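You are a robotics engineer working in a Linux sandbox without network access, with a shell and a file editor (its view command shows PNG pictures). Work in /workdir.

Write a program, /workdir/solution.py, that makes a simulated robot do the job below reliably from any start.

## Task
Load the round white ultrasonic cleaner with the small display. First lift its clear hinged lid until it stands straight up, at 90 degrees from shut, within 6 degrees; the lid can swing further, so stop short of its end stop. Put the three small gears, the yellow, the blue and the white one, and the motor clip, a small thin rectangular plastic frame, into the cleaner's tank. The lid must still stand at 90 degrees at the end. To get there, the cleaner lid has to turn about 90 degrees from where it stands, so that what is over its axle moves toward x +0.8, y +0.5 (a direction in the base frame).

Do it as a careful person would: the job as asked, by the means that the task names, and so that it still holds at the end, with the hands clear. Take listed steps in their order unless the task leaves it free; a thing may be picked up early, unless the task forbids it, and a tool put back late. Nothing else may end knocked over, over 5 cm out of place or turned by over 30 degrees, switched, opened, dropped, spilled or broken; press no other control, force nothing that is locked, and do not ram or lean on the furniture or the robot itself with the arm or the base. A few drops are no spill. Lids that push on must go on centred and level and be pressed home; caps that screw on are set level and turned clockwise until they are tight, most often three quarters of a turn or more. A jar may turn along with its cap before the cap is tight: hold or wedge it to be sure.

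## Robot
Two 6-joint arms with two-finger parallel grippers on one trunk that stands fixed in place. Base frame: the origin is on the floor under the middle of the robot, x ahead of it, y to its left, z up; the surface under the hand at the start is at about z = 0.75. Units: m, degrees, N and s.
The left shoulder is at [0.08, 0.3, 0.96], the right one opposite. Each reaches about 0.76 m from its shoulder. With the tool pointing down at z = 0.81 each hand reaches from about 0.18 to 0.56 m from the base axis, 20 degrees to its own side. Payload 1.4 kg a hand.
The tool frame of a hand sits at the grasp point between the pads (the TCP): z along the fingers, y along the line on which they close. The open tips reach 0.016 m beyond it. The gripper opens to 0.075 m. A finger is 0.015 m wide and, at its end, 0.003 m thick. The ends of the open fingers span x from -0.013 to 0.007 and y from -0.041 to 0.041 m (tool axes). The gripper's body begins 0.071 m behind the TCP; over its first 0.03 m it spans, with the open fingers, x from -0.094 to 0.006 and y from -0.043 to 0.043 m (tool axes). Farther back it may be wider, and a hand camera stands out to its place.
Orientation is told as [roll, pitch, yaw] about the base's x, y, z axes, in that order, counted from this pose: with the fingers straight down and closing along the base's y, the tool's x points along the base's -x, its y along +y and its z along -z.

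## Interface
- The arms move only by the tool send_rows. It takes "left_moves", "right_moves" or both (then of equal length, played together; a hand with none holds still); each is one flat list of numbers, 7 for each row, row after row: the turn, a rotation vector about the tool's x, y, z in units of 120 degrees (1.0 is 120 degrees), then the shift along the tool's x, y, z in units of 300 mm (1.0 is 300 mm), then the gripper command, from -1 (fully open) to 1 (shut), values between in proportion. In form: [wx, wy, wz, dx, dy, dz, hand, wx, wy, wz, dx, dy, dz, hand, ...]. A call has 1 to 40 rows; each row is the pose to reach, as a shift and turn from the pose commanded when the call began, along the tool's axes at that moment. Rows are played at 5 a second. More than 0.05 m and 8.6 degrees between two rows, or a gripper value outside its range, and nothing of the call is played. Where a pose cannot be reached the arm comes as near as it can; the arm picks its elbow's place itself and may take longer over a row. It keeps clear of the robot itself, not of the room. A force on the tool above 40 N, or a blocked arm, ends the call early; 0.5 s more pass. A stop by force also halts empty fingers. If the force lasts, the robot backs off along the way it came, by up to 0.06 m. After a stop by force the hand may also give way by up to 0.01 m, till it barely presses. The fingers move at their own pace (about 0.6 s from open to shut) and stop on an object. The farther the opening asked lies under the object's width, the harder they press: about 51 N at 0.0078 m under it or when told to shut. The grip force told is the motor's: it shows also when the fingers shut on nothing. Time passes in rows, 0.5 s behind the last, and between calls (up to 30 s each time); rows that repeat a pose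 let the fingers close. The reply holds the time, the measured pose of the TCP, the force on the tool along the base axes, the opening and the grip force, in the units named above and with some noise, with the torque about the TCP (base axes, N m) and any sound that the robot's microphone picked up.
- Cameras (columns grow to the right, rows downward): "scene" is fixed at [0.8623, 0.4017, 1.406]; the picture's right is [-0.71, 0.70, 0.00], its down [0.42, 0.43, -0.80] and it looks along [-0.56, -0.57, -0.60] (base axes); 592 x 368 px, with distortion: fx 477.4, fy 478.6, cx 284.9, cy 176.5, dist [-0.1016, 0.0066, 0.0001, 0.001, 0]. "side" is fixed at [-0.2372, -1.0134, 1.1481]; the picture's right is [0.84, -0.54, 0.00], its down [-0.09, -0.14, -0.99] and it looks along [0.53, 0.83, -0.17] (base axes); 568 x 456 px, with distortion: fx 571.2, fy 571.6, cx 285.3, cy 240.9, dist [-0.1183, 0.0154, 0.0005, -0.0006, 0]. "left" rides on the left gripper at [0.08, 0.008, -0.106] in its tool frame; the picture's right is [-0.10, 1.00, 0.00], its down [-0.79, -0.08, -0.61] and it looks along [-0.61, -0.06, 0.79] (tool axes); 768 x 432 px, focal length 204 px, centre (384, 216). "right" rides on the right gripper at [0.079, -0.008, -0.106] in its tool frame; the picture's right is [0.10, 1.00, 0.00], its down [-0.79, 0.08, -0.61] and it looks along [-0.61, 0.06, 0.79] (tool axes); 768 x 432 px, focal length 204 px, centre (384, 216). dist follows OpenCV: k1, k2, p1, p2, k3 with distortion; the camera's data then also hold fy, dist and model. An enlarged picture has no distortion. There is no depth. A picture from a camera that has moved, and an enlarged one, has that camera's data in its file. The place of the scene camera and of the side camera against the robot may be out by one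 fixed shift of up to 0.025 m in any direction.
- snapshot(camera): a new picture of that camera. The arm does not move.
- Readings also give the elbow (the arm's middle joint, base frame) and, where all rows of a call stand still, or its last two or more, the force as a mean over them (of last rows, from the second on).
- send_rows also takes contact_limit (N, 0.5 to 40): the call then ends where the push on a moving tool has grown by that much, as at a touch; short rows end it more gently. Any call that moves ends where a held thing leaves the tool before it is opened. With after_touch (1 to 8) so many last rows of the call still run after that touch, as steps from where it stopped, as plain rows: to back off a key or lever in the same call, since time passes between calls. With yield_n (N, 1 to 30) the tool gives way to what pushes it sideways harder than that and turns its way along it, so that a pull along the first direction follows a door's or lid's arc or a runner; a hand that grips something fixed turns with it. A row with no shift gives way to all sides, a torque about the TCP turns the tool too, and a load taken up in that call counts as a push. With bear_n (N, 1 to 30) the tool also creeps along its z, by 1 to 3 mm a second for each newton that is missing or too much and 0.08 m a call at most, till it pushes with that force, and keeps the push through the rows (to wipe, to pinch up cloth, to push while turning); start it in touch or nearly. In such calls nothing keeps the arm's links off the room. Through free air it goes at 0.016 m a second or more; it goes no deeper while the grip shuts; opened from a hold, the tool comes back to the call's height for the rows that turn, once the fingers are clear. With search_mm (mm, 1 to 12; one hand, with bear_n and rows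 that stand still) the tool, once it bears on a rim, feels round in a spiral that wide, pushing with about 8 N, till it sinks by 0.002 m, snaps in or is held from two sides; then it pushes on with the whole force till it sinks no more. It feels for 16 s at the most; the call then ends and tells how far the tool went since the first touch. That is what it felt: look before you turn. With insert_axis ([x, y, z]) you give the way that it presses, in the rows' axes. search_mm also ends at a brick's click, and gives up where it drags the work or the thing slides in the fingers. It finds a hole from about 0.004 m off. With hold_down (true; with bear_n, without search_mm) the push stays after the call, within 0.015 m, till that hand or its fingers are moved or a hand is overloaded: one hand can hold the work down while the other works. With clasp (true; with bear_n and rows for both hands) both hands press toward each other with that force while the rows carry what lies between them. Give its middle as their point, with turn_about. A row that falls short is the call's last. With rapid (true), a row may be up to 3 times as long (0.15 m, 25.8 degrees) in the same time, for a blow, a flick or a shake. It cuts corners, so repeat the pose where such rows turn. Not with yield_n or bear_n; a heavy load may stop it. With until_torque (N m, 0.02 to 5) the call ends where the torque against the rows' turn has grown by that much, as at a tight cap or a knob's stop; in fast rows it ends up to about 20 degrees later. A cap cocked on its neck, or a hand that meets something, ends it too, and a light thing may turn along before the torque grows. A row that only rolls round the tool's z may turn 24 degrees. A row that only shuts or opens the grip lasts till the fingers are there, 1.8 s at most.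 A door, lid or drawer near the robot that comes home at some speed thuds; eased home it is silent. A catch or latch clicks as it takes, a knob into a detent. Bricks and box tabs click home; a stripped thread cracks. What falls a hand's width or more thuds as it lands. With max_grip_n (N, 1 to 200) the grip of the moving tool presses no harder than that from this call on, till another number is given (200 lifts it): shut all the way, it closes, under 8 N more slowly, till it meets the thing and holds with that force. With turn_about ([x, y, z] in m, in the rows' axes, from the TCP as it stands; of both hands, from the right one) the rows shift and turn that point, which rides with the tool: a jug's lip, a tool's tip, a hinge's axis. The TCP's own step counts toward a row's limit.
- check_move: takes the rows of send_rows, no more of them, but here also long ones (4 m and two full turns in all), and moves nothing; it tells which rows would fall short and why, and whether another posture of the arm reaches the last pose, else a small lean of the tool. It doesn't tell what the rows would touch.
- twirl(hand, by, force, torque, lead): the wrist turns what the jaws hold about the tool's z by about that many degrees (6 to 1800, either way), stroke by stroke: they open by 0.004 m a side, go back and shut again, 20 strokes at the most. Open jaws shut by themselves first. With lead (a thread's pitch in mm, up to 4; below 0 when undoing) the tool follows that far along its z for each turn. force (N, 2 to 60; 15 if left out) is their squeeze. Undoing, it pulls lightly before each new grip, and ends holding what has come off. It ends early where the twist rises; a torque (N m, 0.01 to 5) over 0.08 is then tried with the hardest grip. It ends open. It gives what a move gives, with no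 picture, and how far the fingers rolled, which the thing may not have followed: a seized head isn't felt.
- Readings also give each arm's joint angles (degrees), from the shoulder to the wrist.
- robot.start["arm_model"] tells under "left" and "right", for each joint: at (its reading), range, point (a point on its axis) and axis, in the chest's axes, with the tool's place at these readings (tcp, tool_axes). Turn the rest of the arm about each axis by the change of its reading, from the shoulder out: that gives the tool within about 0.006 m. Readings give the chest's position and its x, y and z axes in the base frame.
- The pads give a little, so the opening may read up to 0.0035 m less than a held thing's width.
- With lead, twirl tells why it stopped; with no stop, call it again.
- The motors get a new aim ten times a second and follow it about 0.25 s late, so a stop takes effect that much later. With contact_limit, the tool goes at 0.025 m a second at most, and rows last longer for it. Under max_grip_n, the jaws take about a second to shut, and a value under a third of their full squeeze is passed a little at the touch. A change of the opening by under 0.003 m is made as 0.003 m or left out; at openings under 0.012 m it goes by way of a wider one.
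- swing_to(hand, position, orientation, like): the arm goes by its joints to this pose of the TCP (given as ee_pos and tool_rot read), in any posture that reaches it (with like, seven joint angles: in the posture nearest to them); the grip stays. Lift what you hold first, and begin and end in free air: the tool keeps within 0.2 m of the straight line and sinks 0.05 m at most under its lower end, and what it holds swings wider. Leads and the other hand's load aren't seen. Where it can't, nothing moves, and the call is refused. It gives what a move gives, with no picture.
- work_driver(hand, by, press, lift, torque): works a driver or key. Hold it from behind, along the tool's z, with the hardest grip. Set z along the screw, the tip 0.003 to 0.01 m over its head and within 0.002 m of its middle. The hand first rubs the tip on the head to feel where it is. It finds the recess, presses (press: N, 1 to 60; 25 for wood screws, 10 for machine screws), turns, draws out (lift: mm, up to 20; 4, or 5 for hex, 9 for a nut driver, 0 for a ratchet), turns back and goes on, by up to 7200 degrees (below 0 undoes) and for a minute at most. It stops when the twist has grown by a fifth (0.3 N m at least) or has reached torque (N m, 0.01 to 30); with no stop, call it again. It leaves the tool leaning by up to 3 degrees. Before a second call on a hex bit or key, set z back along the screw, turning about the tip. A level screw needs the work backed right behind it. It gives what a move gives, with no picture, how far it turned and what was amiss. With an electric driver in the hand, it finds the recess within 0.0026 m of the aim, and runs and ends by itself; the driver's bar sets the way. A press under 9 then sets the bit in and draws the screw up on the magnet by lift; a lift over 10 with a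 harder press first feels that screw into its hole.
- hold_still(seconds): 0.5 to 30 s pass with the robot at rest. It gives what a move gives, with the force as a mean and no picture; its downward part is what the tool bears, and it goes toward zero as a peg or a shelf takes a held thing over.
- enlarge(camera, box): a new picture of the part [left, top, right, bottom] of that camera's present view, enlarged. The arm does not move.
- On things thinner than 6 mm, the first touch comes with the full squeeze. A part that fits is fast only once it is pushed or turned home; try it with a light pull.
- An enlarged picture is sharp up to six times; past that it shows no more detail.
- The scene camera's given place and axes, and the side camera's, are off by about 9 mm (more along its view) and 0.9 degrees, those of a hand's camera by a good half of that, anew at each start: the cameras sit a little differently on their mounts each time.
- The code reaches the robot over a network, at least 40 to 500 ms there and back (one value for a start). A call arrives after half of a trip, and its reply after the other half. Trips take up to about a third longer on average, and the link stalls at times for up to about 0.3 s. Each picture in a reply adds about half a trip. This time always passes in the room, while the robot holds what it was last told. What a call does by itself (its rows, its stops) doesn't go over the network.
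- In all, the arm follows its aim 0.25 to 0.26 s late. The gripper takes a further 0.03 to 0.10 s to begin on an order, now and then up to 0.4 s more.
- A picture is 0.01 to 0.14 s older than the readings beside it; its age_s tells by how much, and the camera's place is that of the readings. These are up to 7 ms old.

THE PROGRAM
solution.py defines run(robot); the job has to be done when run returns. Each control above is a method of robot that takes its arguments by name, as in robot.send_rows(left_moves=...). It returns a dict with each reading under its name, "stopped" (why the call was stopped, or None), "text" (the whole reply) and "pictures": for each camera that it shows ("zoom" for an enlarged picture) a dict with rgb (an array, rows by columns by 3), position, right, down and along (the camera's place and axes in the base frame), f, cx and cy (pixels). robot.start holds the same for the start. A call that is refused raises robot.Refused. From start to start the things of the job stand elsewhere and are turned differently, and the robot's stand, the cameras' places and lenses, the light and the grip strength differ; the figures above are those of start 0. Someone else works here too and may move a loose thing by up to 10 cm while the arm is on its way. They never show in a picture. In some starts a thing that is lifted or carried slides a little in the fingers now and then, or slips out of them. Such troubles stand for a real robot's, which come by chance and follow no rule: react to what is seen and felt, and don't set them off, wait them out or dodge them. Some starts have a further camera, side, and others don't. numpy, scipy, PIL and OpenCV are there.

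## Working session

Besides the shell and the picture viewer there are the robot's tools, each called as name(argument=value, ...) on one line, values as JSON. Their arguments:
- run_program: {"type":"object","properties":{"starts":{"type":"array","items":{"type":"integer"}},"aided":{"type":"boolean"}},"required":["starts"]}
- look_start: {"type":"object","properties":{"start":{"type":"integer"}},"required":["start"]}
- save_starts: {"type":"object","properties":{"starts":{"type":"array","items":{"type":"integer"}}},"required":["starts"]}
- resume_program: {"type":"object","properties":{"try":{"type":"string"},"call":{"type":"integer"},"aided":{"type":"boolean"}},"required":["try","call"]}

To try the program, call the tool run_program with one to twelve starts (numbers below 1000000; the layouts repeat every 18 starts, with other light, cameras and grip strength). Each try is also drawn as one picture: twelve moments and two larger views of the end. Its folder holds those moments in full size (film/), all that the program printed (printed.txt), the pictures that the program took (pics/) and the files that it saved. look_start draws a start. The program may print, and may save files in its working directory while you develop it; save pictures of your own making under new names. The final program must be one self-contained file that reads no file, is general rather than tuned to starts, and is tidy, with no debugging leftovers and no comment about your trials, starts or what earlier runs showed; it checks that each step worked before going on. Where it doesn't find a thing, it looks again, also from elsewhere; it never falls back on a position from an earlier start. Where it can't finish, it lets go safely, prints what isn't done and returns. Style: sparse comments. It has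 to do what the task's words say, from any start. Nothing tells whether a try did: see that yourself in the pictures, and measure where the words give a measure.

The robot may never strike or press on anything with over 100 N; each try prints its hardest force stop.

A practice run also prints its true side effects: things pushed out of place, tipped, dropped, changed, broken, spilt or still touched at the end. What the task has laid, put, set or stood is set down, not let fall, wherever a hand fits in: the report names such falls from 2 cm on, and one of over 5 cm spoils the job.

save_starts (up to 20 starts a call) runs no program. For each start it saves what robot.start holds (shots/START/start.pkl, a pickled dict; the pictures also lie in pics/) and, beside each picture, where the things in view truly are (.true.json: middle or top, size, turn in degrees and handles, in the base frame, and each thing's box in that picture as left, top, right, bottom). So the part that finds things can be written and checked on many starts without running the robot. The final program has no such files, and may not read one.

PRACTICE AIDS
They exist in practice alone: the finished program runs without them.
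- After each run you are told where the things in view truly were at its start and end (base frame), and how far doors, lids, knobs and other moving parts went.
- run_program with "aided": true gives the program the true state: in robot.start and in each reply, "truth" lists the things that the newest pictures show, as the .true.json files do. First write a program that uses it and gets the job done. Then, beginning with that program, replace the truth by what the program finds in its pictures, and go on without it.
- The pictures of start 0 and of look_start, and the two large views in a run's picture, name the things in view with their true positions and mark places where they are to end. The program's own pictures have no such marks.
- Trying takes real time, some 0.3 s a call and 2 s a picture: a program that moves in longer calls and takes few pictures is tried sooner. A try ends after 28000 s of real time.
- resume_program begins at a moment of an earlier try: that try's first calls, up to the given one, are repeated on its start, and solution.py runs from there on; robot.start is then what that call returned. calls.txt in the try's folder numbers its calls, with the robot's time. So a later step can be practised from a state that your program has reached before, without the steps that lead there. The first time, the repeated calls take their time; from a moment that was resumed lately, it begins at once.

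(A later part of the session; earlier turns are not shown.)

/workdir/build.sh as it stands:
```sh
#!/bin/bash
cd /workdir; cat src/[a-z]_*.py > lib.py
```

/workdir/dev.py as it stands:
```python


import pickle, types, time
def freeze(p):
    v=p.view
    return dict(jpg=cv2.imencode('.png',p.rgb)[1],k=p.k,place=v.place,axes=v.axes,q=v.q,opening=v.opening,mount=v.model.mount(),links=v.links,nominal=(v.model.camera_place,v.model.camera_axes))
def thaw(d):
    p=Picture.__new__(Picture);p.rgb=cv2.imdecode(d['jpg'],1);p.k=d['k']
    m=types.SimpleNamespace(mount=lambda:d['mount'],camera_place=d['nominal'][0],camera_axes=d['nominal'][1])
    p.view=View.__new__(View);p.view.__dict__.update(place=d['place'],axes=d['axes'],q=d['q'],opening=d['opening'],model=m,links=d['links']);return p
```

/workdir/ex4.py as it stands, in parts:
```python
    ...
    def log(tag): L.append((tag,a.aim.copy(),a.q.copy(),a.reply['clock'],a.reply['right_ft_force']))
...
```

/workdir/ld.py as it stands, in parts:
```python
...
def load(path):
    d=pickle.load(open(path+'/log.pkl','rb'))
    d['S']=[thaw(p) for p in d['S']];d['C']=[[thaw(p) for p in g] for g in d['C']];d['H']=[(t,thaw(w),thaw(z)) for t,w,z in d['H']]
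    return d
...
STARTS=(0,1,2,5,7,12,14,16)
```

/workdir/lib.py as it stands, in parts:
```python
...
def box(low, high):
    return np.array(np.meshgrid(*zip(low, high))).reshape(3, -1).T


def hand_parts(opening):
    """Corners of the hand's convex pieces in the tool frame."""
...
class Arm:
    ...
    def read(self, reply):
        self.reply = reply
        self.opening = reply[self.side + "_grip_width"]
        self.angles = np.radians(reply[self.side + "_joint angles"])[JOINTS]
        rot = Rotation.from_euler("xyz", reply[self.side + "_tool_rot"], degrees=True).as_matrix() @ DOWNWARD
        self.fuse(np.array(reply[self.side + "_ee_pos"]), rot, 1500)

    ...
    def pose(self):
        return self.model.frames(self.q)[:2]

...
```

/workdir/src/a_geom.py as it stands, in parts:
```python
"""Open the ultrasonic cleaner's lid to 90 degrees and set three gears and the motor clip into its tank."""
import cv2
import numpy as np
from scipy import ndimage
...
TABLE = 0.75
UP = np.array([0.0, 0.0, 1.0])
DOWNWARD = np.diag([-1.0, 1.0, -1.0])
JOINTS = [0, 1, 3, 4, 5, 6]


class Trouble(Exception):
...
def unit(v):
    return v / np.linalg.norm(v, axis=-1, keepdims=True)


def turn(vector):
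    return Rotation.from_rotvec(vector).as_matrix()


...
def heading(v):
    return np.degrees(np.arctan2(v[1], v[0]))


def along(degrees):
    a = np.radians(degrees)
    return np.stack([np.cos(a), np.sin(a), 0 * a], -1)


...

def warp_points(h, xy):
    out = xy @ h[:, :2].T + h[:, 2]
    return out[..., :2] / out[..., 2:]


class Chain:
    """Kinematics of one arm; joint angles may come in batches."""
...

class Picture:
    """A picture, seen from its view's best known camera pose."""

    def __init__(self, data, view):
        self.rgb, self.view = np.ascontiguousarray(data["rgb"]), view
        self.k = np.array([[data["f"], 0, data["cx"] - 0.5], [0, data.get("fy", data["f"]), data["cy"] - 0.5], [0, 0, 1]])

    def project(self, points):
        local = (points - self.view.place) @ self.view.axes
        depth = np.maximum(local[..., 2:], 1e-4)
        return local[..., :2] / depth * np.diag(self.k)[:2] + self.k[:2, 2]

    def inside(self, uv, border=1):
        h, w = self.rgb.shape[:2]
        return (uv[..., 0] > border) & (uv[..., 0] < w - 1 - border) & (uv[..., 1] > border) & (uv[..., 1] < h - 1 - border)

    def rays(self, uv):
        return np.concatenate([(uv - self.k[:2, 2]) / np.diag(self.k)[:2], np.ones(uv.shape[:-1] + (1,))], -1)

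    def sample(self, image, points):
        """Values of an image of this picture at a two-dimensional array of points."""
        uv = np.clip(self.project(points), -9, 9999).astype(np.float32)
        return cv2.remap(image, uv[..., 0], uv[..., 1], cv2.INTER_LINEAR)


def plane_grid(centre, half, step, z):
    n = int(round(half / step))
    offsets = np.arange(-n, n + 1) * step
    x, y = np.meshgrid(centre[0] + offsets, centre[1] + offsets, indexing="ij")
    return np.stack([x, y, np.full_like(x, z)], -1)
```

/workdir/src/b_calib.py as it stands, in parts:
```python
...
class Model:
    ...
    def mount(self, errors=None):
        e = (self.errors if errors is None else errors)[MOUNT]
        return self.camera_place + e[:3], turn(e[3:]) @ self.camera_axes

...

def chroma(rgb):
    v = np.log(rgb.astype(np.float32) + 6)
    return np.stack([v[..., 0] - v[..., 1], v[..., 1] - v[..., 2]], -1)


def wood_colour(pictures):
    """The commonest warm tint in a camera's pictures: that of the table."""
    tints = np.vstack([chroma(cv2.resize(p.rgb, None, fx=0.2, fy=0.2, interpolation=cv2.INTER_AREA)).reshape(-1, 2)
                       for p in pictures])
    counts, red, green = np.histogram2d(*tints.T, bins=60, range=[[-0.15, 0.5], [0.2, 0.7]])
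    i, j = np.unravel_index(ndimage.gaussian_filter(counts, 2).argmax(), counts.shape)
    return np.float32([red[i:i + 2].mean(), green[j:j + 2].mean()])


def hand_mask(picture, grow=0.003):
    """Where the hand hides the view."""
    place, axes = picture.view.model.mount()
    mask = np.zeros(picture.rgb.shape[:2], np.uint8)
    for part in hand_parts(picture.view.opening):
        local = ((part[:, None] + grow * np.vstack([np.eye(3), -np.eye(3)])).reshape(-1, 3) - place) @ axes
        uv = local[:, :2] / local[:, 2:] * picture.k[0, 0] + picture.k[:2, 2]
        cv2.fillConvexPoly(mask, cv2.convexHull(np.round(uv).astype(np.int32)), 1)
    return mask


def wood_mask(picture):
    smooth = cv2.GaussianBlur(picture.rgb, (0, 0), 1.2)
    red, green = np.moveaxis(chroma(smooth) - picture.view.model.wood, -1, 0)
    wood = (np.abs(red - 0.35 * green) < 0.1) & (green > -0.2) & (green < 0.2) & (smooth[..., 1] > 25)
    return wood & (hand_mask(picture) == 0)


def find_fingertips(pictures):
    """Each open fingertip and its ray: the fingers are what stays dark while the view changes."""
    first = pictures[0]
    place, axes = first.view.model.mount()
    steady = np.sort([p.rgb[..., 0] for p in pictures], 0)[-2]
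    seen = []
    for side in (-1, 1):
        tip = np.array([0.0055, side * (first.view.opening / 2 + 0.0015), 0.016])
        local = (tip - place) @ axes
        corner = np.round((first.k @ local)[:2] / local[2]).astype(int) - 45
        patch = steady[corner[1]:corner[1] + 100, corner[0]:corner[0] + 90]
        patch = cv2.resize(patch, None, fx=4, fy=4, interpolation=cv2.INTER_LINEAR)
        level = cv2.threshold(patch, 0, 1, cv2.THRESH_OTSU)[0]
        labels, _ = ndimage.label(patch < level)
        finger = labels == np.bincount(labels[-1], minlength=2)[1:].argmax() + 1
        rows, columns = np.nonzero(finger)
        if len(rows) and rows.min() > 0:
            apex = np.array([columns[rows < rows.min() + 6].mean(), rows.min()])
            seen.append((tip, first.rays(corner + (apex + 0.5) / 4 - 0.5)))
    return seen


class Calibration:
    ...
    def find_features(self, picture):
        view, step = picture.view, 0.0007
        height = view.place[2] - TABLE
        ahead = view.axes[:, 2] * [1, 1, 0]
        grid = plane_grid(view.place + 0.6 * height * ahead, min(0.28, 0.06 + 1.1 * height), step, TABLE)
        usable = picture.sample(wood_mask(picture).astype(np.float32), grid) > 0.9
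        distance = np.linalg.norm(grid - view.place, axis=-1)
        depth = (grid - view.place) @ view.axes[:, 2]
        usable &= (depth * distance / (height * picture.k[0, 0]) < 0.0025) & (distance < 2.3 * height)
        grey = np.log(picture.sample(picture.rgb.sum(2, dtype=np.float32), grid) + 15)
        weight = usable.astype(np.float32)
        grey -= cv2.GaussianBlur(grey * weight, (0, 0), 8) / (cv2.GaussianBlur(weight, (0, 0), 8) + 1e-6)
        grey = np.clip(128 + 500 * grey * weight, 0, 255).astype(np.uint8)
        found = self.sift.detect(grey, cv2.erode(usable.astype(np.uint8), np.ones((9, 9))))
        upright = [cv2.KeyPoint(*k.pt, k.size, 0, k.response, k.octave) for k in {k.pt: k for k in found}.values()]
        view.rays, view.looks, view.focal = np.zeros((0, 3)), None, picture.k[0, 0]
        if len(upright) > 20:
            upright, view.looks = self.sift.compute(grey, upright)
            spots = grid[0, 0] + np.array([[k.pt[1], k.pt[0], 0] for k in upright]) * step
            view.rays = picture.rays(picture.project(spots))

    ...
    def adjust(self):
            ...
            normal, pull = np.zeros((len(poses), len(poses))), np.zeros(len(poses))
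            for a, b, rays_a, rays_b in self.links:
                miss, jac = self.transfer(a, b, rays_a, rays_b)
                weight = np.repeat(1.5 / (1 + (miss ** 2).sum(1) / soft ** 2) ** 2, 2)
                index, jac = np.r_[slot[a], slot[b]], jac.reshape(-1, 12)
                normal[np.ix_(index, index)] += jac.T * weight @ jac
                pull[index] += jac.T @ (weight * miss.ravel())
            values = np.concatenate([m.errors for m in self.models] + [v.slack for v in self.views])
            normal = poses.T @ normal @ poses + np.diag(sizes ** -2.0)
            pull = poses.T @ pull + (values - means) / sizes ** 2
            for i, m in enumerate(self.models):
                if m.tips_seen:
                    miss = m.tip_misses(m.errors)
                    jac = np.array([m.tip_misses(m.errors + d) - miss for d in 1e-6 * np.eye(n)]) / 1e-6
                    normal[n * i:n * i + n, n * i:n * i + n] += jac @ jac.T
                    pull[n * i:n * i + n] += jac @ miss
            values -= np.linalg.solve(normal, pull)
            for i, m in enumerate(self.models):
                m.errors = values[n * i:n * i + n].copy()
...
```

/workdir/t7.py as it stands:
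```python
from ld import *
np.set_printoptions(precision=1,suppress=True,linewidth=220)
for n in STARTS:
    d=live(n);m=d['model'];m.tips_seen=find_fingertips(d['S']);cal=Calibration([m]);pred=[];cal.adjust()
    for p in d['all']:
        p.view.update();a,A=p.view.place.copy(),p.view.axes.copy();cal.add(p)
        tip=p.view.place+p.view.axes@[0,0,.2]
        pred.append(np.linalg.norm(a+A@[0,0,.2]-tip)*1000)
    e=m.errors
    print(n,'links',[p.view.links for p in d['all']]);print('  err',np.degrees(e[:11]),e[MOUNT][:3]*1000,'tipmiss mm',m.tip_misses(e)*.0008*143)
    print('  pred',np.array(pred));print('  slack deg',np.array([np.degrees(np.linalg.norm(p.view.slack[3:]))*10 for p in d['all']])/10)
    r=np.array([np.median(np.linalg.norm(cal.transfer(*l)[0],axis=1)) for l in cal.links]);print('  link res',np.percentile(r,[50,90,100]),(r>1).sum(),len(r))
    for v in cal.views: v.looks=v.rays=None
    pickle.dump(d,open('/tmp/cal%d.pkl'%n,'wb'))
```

View /workdir/v/a.png

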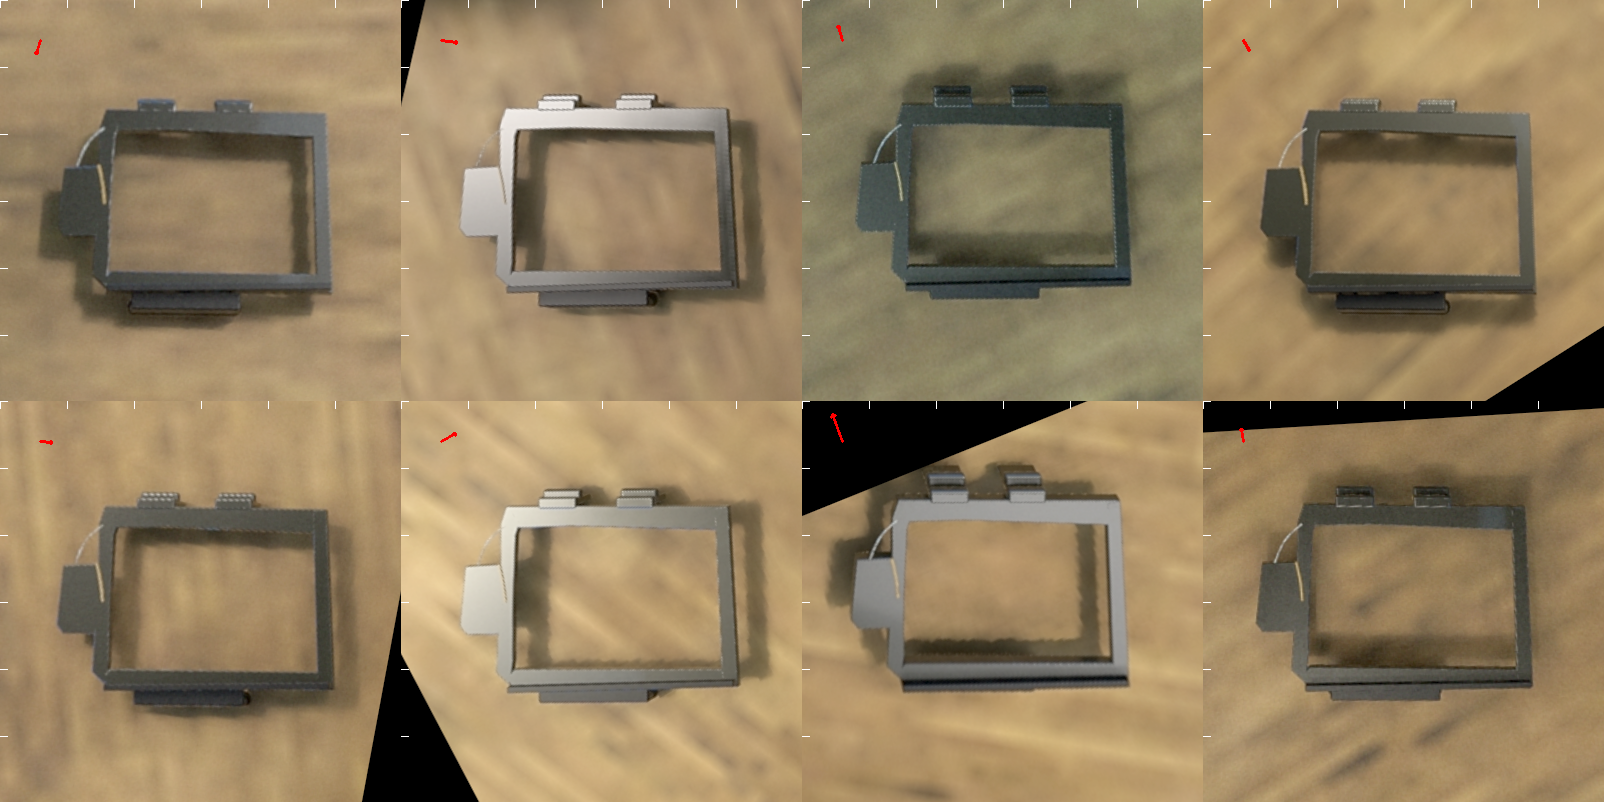

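```bash
cd /workdir; python - <<'E'
s=open('src/a_geom.py').read()
s=s.replace('''import cv2
import numpy as np''','''from functools import cached_property

import cv2
import numpy as np''')
a=s.index('class Picture:');b=s.index('def plane_grid')
s=s[:a]+s[b:]
s=s.replace('''def warp_points(h, xy):
    out = xy @ h[:, :2].T + h[:, 2]
    return out[..., :2] / out[..., 2:]


''','')
s=s.replace('JOINTS = [0, 1, 3, 4, 5, 6]\n','JOINTS = [0, 1, 3, 4, 5, 6]\nRANDOM = np.random.default_rng(0)\n')
s=s.rstrip('\n')+'''


def climb(score, start, spread, rounds=12, count=100):
    """The values near start with the best score; score takes a batch of them."""
    best, spread = np.array(start, float), np.array(spread, float)
    for _ in range(rounds):
        tried = best + spread * RANDOM.normal(size=(count, len(best)))
        tried = tried[np.argsort(-score(tried))[:count // 10]]
        best, spread = tried.mean(0), 0.55 * spread + 0.45 * tried.std(0)
    return best, score(best[None])[0]
'''
open('src/a_geom.py','w').write(s)

s=open('src/b_calib.py').read()
a=s.index('def chroma(rgb):');b=s.index('def wood_colour')
s=s[:a]+'''def chroma(rgb):
    v = np.log(rgb.astype(np.float32) + 6)
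    return np.stack([v[..., 0] - v[..., 1], v[..., 1] - v[..., 2]], -1)


class Picture:
    """A picture, seen from its view's best known camera pose."""

    def __init__(self, data, view):
        self.rgb, self.view = np.ascontiguousarray(data["rgb"]), view
        self.k = np.array([[data["f"], 0, data["cx"] - 0.5], [0, data["f"], data["cy"] - 0.5], [0, 0, 1]])

    def project(self, points):
        local = (points - self.view.place) @ self.view.axes
        return local[..., :2] / np.maximum(local[..., 2:], 1e-4) * self.k[0, 0] + self.k[:2, 2]

    def rays(self, uv):
        return np.concatenate([(uv - self.k[:2, 2]) / self.k[0, 0], np.ones(uv.shape[:-1] + (1,))], -1)

    def sample(self, image, points, outside=np.nan):
        """Values of an image of this picture at a two-dimensional array of points."""
        uv = np.clip(self.project(points), -9, 9999).astype(np.float32)
        return cv2.remap(image, uv[..., 0], uv[..., 1], cv2.INTER_LINEAR, borderValue=[outside] * 3)

    @cached_property
    def hidden(self):
        """Where the hand is in the way."""
        place, axes = self.view.model.mount()
        mask = np.zeros(self.rgb.shape[:2], np.uint8)
        for part in hand_parts(self.view.opening):
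            local = ((part[:, None] + 0.002 * np.vstack([np.eye(3), -np.eye(3)])).reshape(-1, 3) - place) @ axes
            uv = local[:, :2] / local[:, 2:] * self.k[0, 0] + self.k[:2, 2]
            cv2.fillConvexPoly(mask, cv2.convexHull(np.round(uv).astype(np.int32)), 1)
        return mask > 0

    @cached_property
    def shade(self):
        grey = cv2.GaussianBlur(self.rgb[..., :2].mean(2, dtype=np.float32), (0, 0), 0.7)
        return np.where(self.hidden, np.nan, np.log(grey + 10)).astype(np.float32)

    @cached_property
    def tint(self):
        """Red over green and green over blue, against the table's."""
        return chroma(cv2.GaussianBlur(self.rgb.astype(np.float32), (0, 0), 1.1)) - self.view.model.wood

    @cached_property
    def foreign(self):
        """From 0 on bare table to 1 on anything of another colour."""
        red, green = np.moveaxis(self.tint, -1, 0)
        off = np.maximum(np.abs(red - 0.35 * green) / 0.1, np.abs(green) / 0.2) + 2 * (self.shade < 3.5)
        return np.where(self.hidden, np.nan, np.clip(off - 0.5, 0, 1)).astype(np.float32)

    @cached_property
    def wood(self):
        return cv2.medianBlur((self.foreign < 0.5).astype(np.uint8), 3).astype(np.float32)


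'''+s[b:]
a=s.index('def hand_mask');b=s.index('def find_fingertips')
s=s[:a]+s[b:]
s=s.replace('picture.sample(wood_mask(picture).astype(np.float32), grid) > 0.9','picture.sample(picture.wood, grid) > 0.9')
s=s.replace('grey = np.log(picture.sample(picture.rgb.sum(2, dtype=np.float32), grid) + 15)','grey = np.log(picture.sample(picture.rgb.sum(2, dtype=np.float32), grid, 0) + 15)')
s=s.replace('''            normal = poses.T @ normal @ poses + np.diag(sizes ** -2.0)
            pull = poses.T @ pull + (values - means) / sizes ** 2
''','''            trust = sizes ** -2.0
            trust[first:] /= np.repeat(1 + (values[first:] ** 2 * trust[first:]).reshape(-1, 6).sum(1) / 12, 6)
            normal = poses.T @ normal @ poses + np.diag(trust)
            pull = poses.T @ pull + (values - means) * trust
''')
open('src/b_calib.py','w').write(s)
E
cat > src/e_cleaner.py <<'E'


# The cleaner, measured from the middle of its rim with x toward the lid's tab.
BODY, MOUTH, RIM, DEPTH = 0.066, 0.053, 0.088, 0.057
BAND = (-0.0154, -0.0084)
PIVOT = np.array([-0.069, 0, 0.003])
TAB = np.array([[0.0597, -0.0127, 0.001], [0.0762, 0.0127, 0.005]])
HINGE = np.array([[-0.073, -0.013, 0.001], [-0.055, 0.013, 0.006]])
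DISPLAY = np.array([[0.0747, -0.0363, -0.052], [0.095, 0.0055, -0.052]])
PANEL = np.array([[0.05, -0.047, -RIM], [0.103, 0.044, -0.049]])


def outline(corners, eye, count=8):
    """Points round a flat box as it is seen from eye, and the outward directions across the view."""
    middle, half = corners.mean(0), (corners[1] - corners[0]) / 2
    out = np.repeat([[1, 0, 0], [-1, 0, 0], [0, 1, 0], [0, -1, 0]], count, 0)
    edge = np.cross(UP, out)
    points = middle + half * (out + edge * np.tile(np.linspace(-0.8, 0.8, count), 4)[:, None])
    across = unit(np.cross(edge, points - eye))
    across *= np.where((across * out).sum(1, keepdims=True) < 0, -1, 1)
    return points + half * UP * np.sign(across), across


def contrast(picture, points, across, width):
    """How much lighter the picture is on the side that across points to, from -1 to 1."""
    light, dark = (picture.sample(picture.shade, points + side * width * across) for side in (1, -1))
    return np.tanh((light - dark) / 0.5)


def band_spots(pictures):
    """The likeliest places of the cleaner, by its dark band, best first."""
    step = 0.003
    grid = plane_grid((0.5, 0), 0.45, step, TABLE + RIM + np.mean(BAND))
    i, j = np.indices(grid.shape[:2], dtype=np.float32)
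    votes = 0
    for p in pictures:
        below, band, above = (p.sample(p.shade, grid + z * UP) for z in (-0.008, 0, 0.008))
        ridge = np.nan_to_num(np.clip(np.minimum(below, above) - band, -0.1, 0.4))
        facing = np.arctan2(p.view.place[1] - grid[..., 1], p.view.place[0] - grid[..., 0])
        angles = (np.float32(facing + a) for a in np.radians(np.arange(-60, 61, 5)))
        seen = sum(cv2.remap(ridge, j + BODY / step * np.sin(a), i + BODY / step * np.cos(a), cv2.INTER_LINEAR)
                   for a in angles)
        votes = votes + np.maximum(seen / 25, 0) ** 2
    peaks = (votes == ndimage.maximum_filter(votes, 21)) & (votes > max(0.015, 0.4 * votes.max()))
    return grid[peaks][np.argsort(-votes[peaks])][:3]


class Cleaner:
    """The cleaner's pose and its lid's angle, fitted to edges in pictures."""

    def __init__(self, spot):
        self.pose = np.array([spot[0], spot[1], TABLE + RIM, 0, 0, 0])
        self.angle = 0.0

    @staticmethod
    def axes_of(pose):
        return turn(pose[..., 3:] * [1, 1, 0]) @ turn(pose[..., 3:] * UP)

    @property
    def middle(self):
        return self.pose[:3]

    @property
    def axes(self):
        return self.axes_of(self.pose)

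    def lid_frame(self, angle):
        """Origin and axes that carry the shut lid's measures to this angle."""
        swing = turn(np.radians(angle)[..., None] * [0, -1, 0])
        return self.middle + (PIVOT - swing @ PIVOT) @ self.axes.T, self.axes @ swing

    def tab(self, angle):
        origin, axes = self.lid_frame(angle)
        return origin + axes @ TAB.mean(0)

    def edges(self, picture, fittings):
        """The edges that a picture should show: points, directions across, and whether their sign is known."""
        eye = (picture.view.place - self.middle) @ self.axes
        ring = along(np.arange(0, 360, 5))
        near = ring[ring @ eye > BODY + 0.015]
        edges = [(near * BODY + z * UP, 0 * near + side * UP, True) for z, side in zip(BAND, (-1, 1))]
        edges.append((ring * MOUTH, 0.7 * ring, False))
        if fittings:
            points, across = outline(DISPLAY, eye, 12)
            to_eye = (eye - points) / (eye - points)[:, 2:]
            sight = points[:, None] + to_eye[:, None] * np.linspace(0, -DISPLAY[0, 2], 8)[:, None]
            seen = np.linalg.norm(sight[..., :2], axis=-1).min(1) > BODY + 0.002
            edges.append((points[seen], across[seen], True))
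            if self.angle < 1:
                edges += [(*outline(corners, eye), True) for corners in (TAB, HINGE)]
        return [edge for edge in edges if len(edge[0])]

    def scorer(self, pictures, widths, fittings=True):
        """A function that tells how well poses near the present one agree with the pictures."""
        expected = [(picture, edge) for picture in pictures for edge in self.edges(picture, fittings)]

        def score(poses):
            axes, total = self.axes_of(poses).swapaxes(1, 2), 0
            for picture, (points, across, signed) in expected:
                for width in widths:
                    seen = contrast(picture, poses[:, None, :3] + points @ axes, across @ axes, width)
                    total = total + np.nansum(seen - 0.15 if signed else 0.5 * np.abs(seen) - 0.1, 1)
            return total / len(widths) - 0.5 * ((poses[:, 3:5] / 0.03) ** 2).sum(1)
        return score

    def fit(self, pictures):
        """Find the pose from a rough place. Gives the score of the fit and its lead over other headings."""
        self.pose = climb(self.scorer(pictures, (0.002, 0.004), False), self.pose, [0.003] * 3 + [0.03, 0.03, 0])[0]
        self.pose = climb(self.scorer(pictures, (0.0007, 0.002), False), self.pose, [0.001] * 3 + [0.01, 0.01, 0])[0]
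        yaws, scores = np.radians(np.arange(0, 360, 10)), []
        for yaw in yaws:
            self.pose[5] = yaw
            poses = self.pose + np.radians(np.arange(-5, 5.0))[:, None] * np.eye(6)[5]
            scores.append(self.scorer(pictures, (0.001, 0.002))(poses).max())
        self.pose[5] = yaws[np.argmax(scores)]
        rival = np.max(scores, where=np.cos(yaws - self.pose[5]) < 0.9, initial=-np.inf)
        self.pose = climb(self.scorer(pictures, (0.001, 0.002)), self.pose, [0] * 5 + [0.06], 6, 50)[0]
        return self.refit(pictures), max(scores) - rival

    def refit(self, pictures, spread=0.001):
        """Follow a small change of the pose. Gives the score for each picture."""
        for widths, size in (((0.002, 0.004), spread), ((0.0006, 0.0015), 0.0006)):
            self.pose, score = climb(self.scorer(pictures, widths), self.pose, size * np.array([1, 1, 0.5, 5, 5, 12]))
        return score / len(pictures)

    def distance(self, points, lid=True):
        """Signed distance of points from the cleaner."""
        local = (points - self.middle) @ self.axes
        r, z = np.hypot(local[..., 0], local[..., 1]), local[..., 2]
        wall = np.maximum(r - BODY, MOUTH + 0.05 * np.minimum(z, 0) - r)
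        gaps = [corner_distance(wall, z), corner_distance(r - BODY, z + DEPTH), box_distance(local, PANEL),
                box_distance(local, HINGE)]
        if lid:
            gaps.append(self.lid_distance(points, self.angle))
        return np.min(gaps, 0)

    def lid_distance(self, points, angle, tab=True):
        origin, axes = self.lid_frame(angle)
        local = (points - origin[..., None, :]) @ axes
        disc = corner_distance(np.hypot(local[..., 0], local[..., 1]) - 0.063, np.abs(local[..., 2] - 0.0035) - 0.0035)
        return np.minimum(disc, box_distance(local, TAB)) if tab else disc


def corner_distance(*beyond):
    """Signed distance from a solid, given how far points lie beyond each of its square sides."""
    return np.sqrt(sum(np.maximum(b, 0) ** 2 for b in beyond)) + np.minimum(np.max(beyond, 0), 0)


def box_distance(points, corners):
    return corner_distance(*np.moveaxis(np.maximum(corners[0] - points, points - corners[1]), -1, 0))
E
./build.sh; python t7.py | grep -E "err|slack"
cat > t16.py <<'E'
from ld import *
np.set_printoptions(precision=4,suppress=True,linewidth=220)
for n in STARTS:
    d=pickle.load(open('/tmp/cal%d.pkl'%n,'rb'));t=time.time();spots=band_spots(d['S']);l=d['truth']['cleaner lid',0]
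    print(n,len(spots),'yaw',round(heading(np.array(l['handles'][0])-l['pivot']),1))
    for s in spots:
      for pics in (d['S'],[g[1] for g in d['C']]):
        c=Cleaner(s);r=c.fit(pics);print('  ',c.pose[:5],round((np.degrees(c.pose[5])+180)%360-180,1),np.round(r),round(time.time()-t,1))
E
python t16.py
```

```text
  err [ 0.   0.5 -0.6 -0.3  1.9 -0.1 -1.1 -0.5 -3.5 -3.4 -0.1] [ 3.8  6.  -2.5] tipmiss mm [ 0.1  0.  -0.1  0. ]
  slack deg [0.  0.1 0.1 0.1 0.2 0.1 0.1 0.1 0.1 0.1 0.1 0.1 0.  0.2 0.2 0.3]
  err [ 0.  -0.1 -1.7 -1.2 -2.2  0.9 -1.2 -0.5 -3.3 -2.6 -0.1] [2.7 1.4 1.9] tipmiss mm [ 0.  0. -0.  0.]
  slack deg [0.1 0.1 0.1 0.1 0.2 0.2 0.  0.  0.1 0.1 0.1 0.1 0.  0.1 0.1 0.2]
  err [ 0.  -0.2  0.4 -0.8 -0.1 -1.5 -1.1 -0.6 -3.5 -3.2 -0.1] [ 5.1  0.  -8.5] tipmiss mm [ 0.1  0.  -0.1  0. ]
  slack deg [0.  0.1 0.1 0.1 0.2 0.  0.  0.1 0.1 0.1 0.  0.1 0.1 0.1 0.2 0.1]
  err [ 0.  -0.3 -0.3  1.2  1.7  1.5 -1.2 -0.6 -3.7 -3.2 -0.1] [-7.9 -0.7  6.8] tipmiss mm [ 0.1  0.  -0.1  0. ]
  slack deg [0.1 0.1 0.1 0.1 0.2 0.  0.  0.1 0.1 0.1 0.  0.1 0.1 0.2 0.1 0.1]
  err [ 0.   0.3 -0.3  2.   1.4 -3.3 -1.2 -0.5 -3.8 -3.1 -0.1] [ 1.3 -2.  -5.1] tipmiss mm [ 0.1  0.  -0.1  0. ]
  slack deg [0.  0.1 0.1 0.1 0.2 0.1 0.1 0.1 0.1 0.1 0.1 0.1 0.3 0.1 0.1 0.3]
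  err [ 0.   0.2 -0.9 -2.3 -0.7  1.8 -1.2 -0.4 -2.9 -2.9 -0.1] [2.6 2.5 2.2] tipmiss mm [ 0.1  0.  -0.1  0. ]
  slack deg [0.  0.1 0.1 0.2 0.3 0.1 0.1 0.2 0.1 0.2 0.1 0.2 0.2 0.1 0.2 0.2]
  err [ 0.   0.2 -1.5  4.8 -1.3 -1.6 -1.2 -0.4 -3.4 -2.7 -0.1] [2.2 7.  6.2] tipmiss mm [ 0.1  0.1 -0.   0. ]
  slack deg [0.1 0.  0.2 0.1 0.2 0.1 0.2 0.  0.1 0.2 0.1 0.2 0.2 0.1 0.1 0.2]
  err [-0.   0.6 -0.8  3.9  0.9  0.8 -1.  -0.4 -3.6 -3.2 -0.1] [-2.7 -0.7 -1.2] tipmiss mm [ 0.1  0.1 -0.1 -0. ]
  slack deg [0.  0.1 0.1 0.1 0.2 0.1 0.6 0.9 0.1 0.2 0.1 0.3 0.2 0.1 0.1 0.1]
0 1 yaw -147.3
   [ 0.506   0.0219  0.8402  0.0227 -0.0588] -148.5 [ 31. 211.] 4.0
   [ 0.5053  0.0219  0.8411  0.0139 -0.0855] -149.0 [44. 42.] 4.7
1 1 yaw -124.7
   [ 0.4571  0.0899  0.8389  0.0108 -0.0122] -124.3 [ 35. 203.] 4.0
   [ 0.4566  0.0898  0.8388 -0.0021 -0.0159] -124.3 [59. 46.] 4.8
2 1 yaw 176.7
   [ 0.4841  0.0527  0.8375 -0.0065  0.0054] 176.3 [ 38. 231.] 2.7
   [0.4845 0.053  0.8367 0.0037 0.0136] 176.8 [ 82. 107.] 3.2
5 1 yaw -64.9
   [ 0.4935  0.0781  0.8378 -0.0022 -0.0073] -65.8 [ 40. 287.] 3.1
   [ 0.4929  0.0782  0.8376 -0.0098 -0.0024] -65.6 [51. 48.] 3.6
7 1 yaw -138.8
   [ 0.4834  0.0761  0.8381 -0.0016 -0.0077] -139.4 [ 33. 216.] 2.8
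   [ 0.483   0.0761  0.8386  0.0017 -0.0312] -139.9 [47. 54.] 3.2
12 1 yaw -112.5
   [ 0.5019  0.0089  0.8382  0.0014 -0.005 ] -112.3 [ 48. 344.] 2.6
   [ 0.5019  0.0094  0.8376 -0.0083 -0.008 ] -112.1 [65. 76.] 3.1
14 2 yaw -2.9
   [ 0.4969 -0.1281  0.8372 -0.0037 -0.0062] -1.9 [16. 15.] 2.4
   [ 0.4968 -0.1281  0.8374 -0.0067  0.0018] -1.7 [36.  6.] 2.8
   [ 0.7285  0.4022  0.8322 -0.0462  0.0013] -115.7 [ 1. 20.] 5.4
   [ 0.7292  0.3969  0.839  -0.     -0.    ] 7.4 [-0.  0.] 6.1
16 1 yaw -117.5
   [ 0.4671  0.0284  0.8385  0.0029 -0.0054] -118.0 [ 42. 297.] 3.2
   [ 0.467   0.0285  0.8382 -0.0152 -0.0096] -118.0 [46. 41.] 3.6
```

```bash
cd /workdir; cat > src/f_parts.py <<'E'


# For each gear: its teeth, the radius at which they show best, and the range of its green-over-blue tint.
GEARS = {"yellow gear": (31, 0.0084, (-0.17, 1.5)), "blue gear": (26, 0.0073, (-1.8, -0.5)),
         "white gear": (29, 0.0079, (-0.55, -0.24))}
CLIP = "motor clip"
PARTS = [CLIP, *GEARS]
BARS, CLIP_HALF = np.array([0.0165, 0.012]), np.array([0.0205, 0.016])
DISC_TOP, BAR_TOP = 0.003, 0.0045


class Sighting:
    """A part seen in a picture; the clip's yaw is the heading of its long sides."""

    def __init__(self, name, place, score, yaw=0.0):
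        self.name, self.place, self.score, self.yaw = name, place, score, yaw

    def half_width(self, direction):
        if self.name != CLIP:
            return GEARS[self.name][1] + 0.0006 + 0 * direction[..., 0]
        return np.abs(direction @ along(np.array([self.yaw, self.yaw + 90])).T) @ CLIP_HALF

    def corners(self):
        """Points that enclose the part."""
        if self.name == CLIP:
            half = np.r_[BARS + [0.0075, 0.005], 0]
            ring = box(-half, half) @ turn(np.radians(self.yaw) * UP).T
        else:
            ring = along(np.arange(0, 360, 30)) * (GEARS[self.name][1] + 0.001)
        return np.vstack([self.place + ring + z * UP for z in (0, 0.007)])


def offsets(half, step):
    return plane_grid((0, 0), half, step, 0)[..., :2]


def mean_over(image, where):
    return cv2.filter2D(image, -1, np.float32(where / where.sum()))


def frame_kernel(yaw, step, gap, width):
    """Weights that take the mean beside the clip's bars from the mean on them, inside and outside."""
    xy = offsets(0.024 + gap, step) @ along(np.array([yaw, yaw + 90]))[:, :2].T
    beyond = (np.abs(xy) - BARS).max(-1)
    on, inner, outer = (np.exp(-((beyond - d) / width) ** 2) for d in (0, -gap, gap))
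    return np.float32(on / on.sum() - inner / inner.sum()), np.float32(on / on.sum() - outer / outer.sum())


def tint_fits(name, tint):
    low, high = GEARS[name][2]
    return np.clip(1 + np.minimum(tint[..., 1] - low, high - tint[..., 1]) / 0.1, 0, 1) * (tint[..., 0] < 0)


def peaks(name, scores, grid, least, yaws=None):
    top = (scores == cv2.dilate(scores, np.ones((25, 25)))) & (scores > least)
    floor = np.array([1, 1, 0])
    return [Sighting(name, grid[i, j] * floor + TABLE * UP, scores[i, j], 0 if yaws is None else yaws[i, j])
            for i, j in np.argwhere(top)[:20]]


def glimpses(picture, centre, half):
    """Things on the table that have the size, shape and colour of one of the parts."""
    step = 0.001
    grid = plane_grid(centre, half, step, TABLE + DISC_TOP)
    foreign = np.nan_to_num(picture.sample(picture.foreign, grid), nan=0.5)
    tint = picture.sample(picture.tint, grid, 0)
    shade = picture.sample(np.nan_to_num(picture.shade), grid, 0)
    r = np.linalg.norm(offsets(0.015, step), axis=-1)
    disc, core, ring = r < 0.0068, r < 0.005, (r > 0.0115) & (r < 0.0145)
    blob = mean_over(foreign, disc) - mean_over(foreign, ring)
    lighter = mean_over(shade, core) - mean_over(shade, ring)
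    found = []
    for name in GEARS:
        bright = np.clip((lighter + (1.0 if name == "blue gear" else 0.35)) / 0.3, 0, 1)
        found += peaks(name, np.float32(blob * bright * tint_fits(name, mean_over(tint, core))), grid, 0.35)
    yaws = np.arange(0, 180, 10)
    kernels = (frame_kernel(yaw, step, 0.0055, 0.0012) for yaw in yaws)
    frames = np.array([np.minimum(*(cv2.filter2D(foreign, -1, k) for k in pair)) for pair in kernels])
    return found + peaks(CLIP, frames.max(0), grid, 0.35, yaws[frames.argmax(0)])


def toothed(picture, name, centre, half):
    """The place near centre that best shows this gear's teeth and colour."""
    teeth, radius, _ = GEARS[name]
    step = 0.00025
    grid = plane_grid(centre, half + 0.01, step, centre[2] + DISC_TOP)
    shade = picture.sample(picture.shade, grid)
    seen = np.float32(np.isfinite(shade))
    shade = np.nan_to_num(shade)
    shade = seen * np.tanh((shade - cv2.blur(shade, (9, 9)) / (cv2.blur(seen, (9, 9)) + 1e-6)) / 0.2)
    xy = offsets(0.01, step)
    r, angle = np.linalg.norm(xy, axis=-1), np.arctan2(xy[..., 1], xy[..., 0])
    rim = np.exp(-((r - radius) / 0.0005) ** 2)
    waves = (cv2.filter2D(shade, -1, np.float32(rim * wave(teeth * angle) / rim.sum())) for wave in (np.cos, np.sin))
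    scores = np.hypot(*waves) * tint_fits(name, mean_over(picture.sample(picture.tint, grid, 0), r < 0.005))
    scores[np.linalg.norm((grid - centre)[..., :2], axis=-1) > half] = 0
    best = np.unravel_index(scores.argmax(), scores.shape)
    return Sighting(name, grid[best] - DISC_TOP * UP, 2.5 * scores[best])


def framed(picture, centre, half):
    """The place near centre that best shows the clip's four bars."""
    step = 0.0005
    grid = plane_grid(centre, half + 0.028, step, centre[2] + BAR_TOP)
    layers = [picture.sample(picture.shade, grid) / 0.5, picture.sample(picture.tint[..., 1], grid) / 0.3]
    layers = [np.nan_to_num(layer, nan=np.nanmedian(layer)) for layer in layers if np.isfinite(layer).any()]
    best = Sighting(CLIP, centre, 0)
    for yaw in np.arange(0, 180, 4):
        kernels = frame_kernel(yaw, step, 0.0028, 0.0006)
        sides = [[cv2.filter2D(layer, -1, k) for k in kernels] for layer in layers]
        scores = sum((np.maximum(np.minimum(a, b), np.minimum(-a, -b)) for a, b in sides), 0 * grid[..., 0])
        scores[np.linalg.norm((grid - centre)[..., :2], axis=-1) > half] = 0
        if scores.max() > best.score:
            best = Sighting(CLIP, grid[np.unravel_index(scores.argmax(), scores.shape)] - BAR_TOP * UP, scores.max(), yaw)
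    return best


def locate(picture, name, centre, half):
    """The best sighting of a part that lies at the height of centre and near it, in an enlarged picture."""
    return framed(picture, centre, half) if name == CLIP else toothed(picture, name, centre, half)
E
./build.sh
cat > t17.py <<'E'
from ld import *
np.set_printoptions(precision=3,suppress=True,linewidth=220)
P=pickle.load(open('/tmp/parts.pkl','rb'));NM={.018:'yellow gear',.015:'blue gear',.016:'white gear',.032:CLIP}
for n in STARTS:
    d=pickle.load(open('/tmp/cal%d.pkl'%n,'rb'));t0=time.time()
    G=[g for p in d['S'] for g in glimpses(p,p.view.place+.1*p.view.axes[:,2],.3)];t1=time.time()
    for t,w,z in d['H']:
        nm=NM[t['size'][0]];c=np.r_[t['centre'][:2],TABLE];s=locate(z,nm,c,.03)
        cl=[]
        for g in sorted([g for g in G if g.name==nm],key=lambda g:-g.score):
            for k in cl:
                if np.linalg.norm(k[0]-g.place)<.008:k[1].append(g.score);break
            else:cl.append((g.place,[g.score]))
        cl.sort(key=lambda k:-sum(k[1]))
        others=[locate(z,o,c,.03).score for o in PARTS if o!=nm]
        print(n,nm[:5],'zoom %.2f'%s.score,np.round(others,2),'|',' '.join('%s%d:%.2f/%.2f'%('*' if np.linalg.norm(k[0]-s.place)<.008 else '',len(k[1]),sum(k[1]),max(k[1])) for k in cl[:4]))
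print(t1-t0,time.time()-t1)
E
python t17.py
```

```text
0 yello zoom 0.97 [0.34 0.   0.  ] | *5:4.10/1.00 4:1.60/0.46 3:1.26/0.42 2:0.89/0.45
0 blue  zoom 0.77 [0.3  0.17 0.19] | *4:3.44/0.99 1:0.66/0.66 1:0.58/0.58 1:0.56/0.56
0 white zoom 1.16 [0.18 0.18 0.  ] | *6:5.11/0.93 3:2.34/0.94 5:2.25/0.53 3:1.26/0.45
0 motor zoom 0.90 [0.13 0.   0.12] | *6:3.91/0.79
1 yello zoom 1.01 [0.5 0.  0. ] | *4:3.35/0.97 2:0.99/0.63 1:0.94/0.94 2:0.80/0.40
1 blue  zoom 0.82 [0.31 0.18 0.18] | *7:6.95/1.00 2:1.15/0.58 2:0.80/0.41 1:0.57/0.57
1 white zoom 1.09 [0.35 0.18 0.  ] | *6:5.58/0.99 5:2.44/0.68 4:1.84/0.52 3:1.81/0.65
1 motor zoom 1.01 [0.14 0.   0.13] | *6:3.96/0.82
2 yello zoom 1.09 [0.36 0.   0.  ] | *6:5.23/1.00 4:1.74/0.51 2:0.91/0.54 2:0.83/0.45
2 blue  zoom 0.45 [0.91 0.23 0.33] | *4:2.75/0.99 2:1.27/0.65 2:1.16/0.58 2:0.87/0.44
2 white zoom 1.10 [0.15 0.16 0.  ] | *7:6.99/1.00 5:2.12/0.45 4:1.88/0.52 3:1.57/0.54
2 motor zoom 1.70 [0.17 0.   0.13] | *6:3.82/0.82
5 yello zoom 1.02 [0.38 0.   0.  ] | *4:3.48/0.97 4:1.58/0.45 2:0.85/0.47 1:0.62/0.62
5 blue  zoom 0.77 [0.63 0.16 0.16] | *6:5.31/0.94 2:1.31/0.67 2:1.14/0.58 2:0.90/0.49
5 white zoom 1.11 [0.13 0.17 0.  ] | *5:4.69/0.99 5:2.63/0.60 4:2.05/0.54 3:1.50/0.53
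5 motor zoom 1.25 [0.15 0.   0.15] | *6:4.41/0.85
7 yello zoom 0.99 [0.26 0.   0.  ] | *5:4.38/0.99 4:1.80/0.48 3:1.18/0.44 2:0.86/0.49
7 blue  zoom 0.85 [0.29 0.17 0.14] | *5:4.27/0.94 2:0.78/0.39 1:0.66/0.66 1:0.59/0.59
7 white zoom 0.98 [0.17 0.18 0.01] | *4:3.18/0.97 6:2.82/0.52 5:2.69/0.64 5:2.60/0.58
7 motor zoom 1.37 [0.13 0.   0.11] | *5:3.35/0.81
12 yello zoom 1.02 [0.6 0.  0. ] | *3:2.82/0.98 5:2.18/0.46 2:0.82/0.45 1:0.61/0.61
12 blue  zoom 0.83 [0.28 0.18 0.16] | *6:4.95/0.89 2:0.86/0.47 1:0.66/0.66 1:0.56/0.56
12 white zoom 0.80 [0.22 0.17 0.05] | 6:3.21/0.61 4:1.90/0.50 *2:1.73/0.89 3:1.72/0.68
12 motor zoom 0.87 [0.13 0.   0.14] | *7:4.19/0.80
14 yello zoom 1.02 [0.55 0.   0.11] | *7:6.96/1.00 3:1.41/0.53 2:0.91/0.46 1:0.45/0.45
14 blue  zoom 0.85 [0.27 0.17 0.12] | *4:3.68/1.00 1:0.67/0.67 1:0.66/0.66 1:0.56/0.56
14 white zoom 0.97 [0.13 0.16 0.  ] | *6:5.74/1.00 4:1.87/0.54 2:1.03/0.58 2:0.85/0.43
14 motor zoom 1.34 [0.16 0.   0.16] | *2:1.56/0.85 1:0.57/0.57
16 yello zoom 1.14 [0.33 0.   0.  ] | *5:3.90/0.99 4:1.71/0.46 2:0.89/0.46 1:0.48/0.48
16 blue  zoom 0.86 [0.26 0.15 0.15] | *5:4.48/0.99 2:0.76/0.40 1:0.67/0.67 1:0.60/0.60
16 white zoom 0.98 [0.16 0.18 0.  ] | *4:3.44/0.95 6:2.79/0.53 4:1.81/0.52 4:1.71/0.45
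16 motor zoom 1.54 [0.14 0.   0.1 ] | *5:3.67/0.79
10.3054518699646 3.5810868740081787
```

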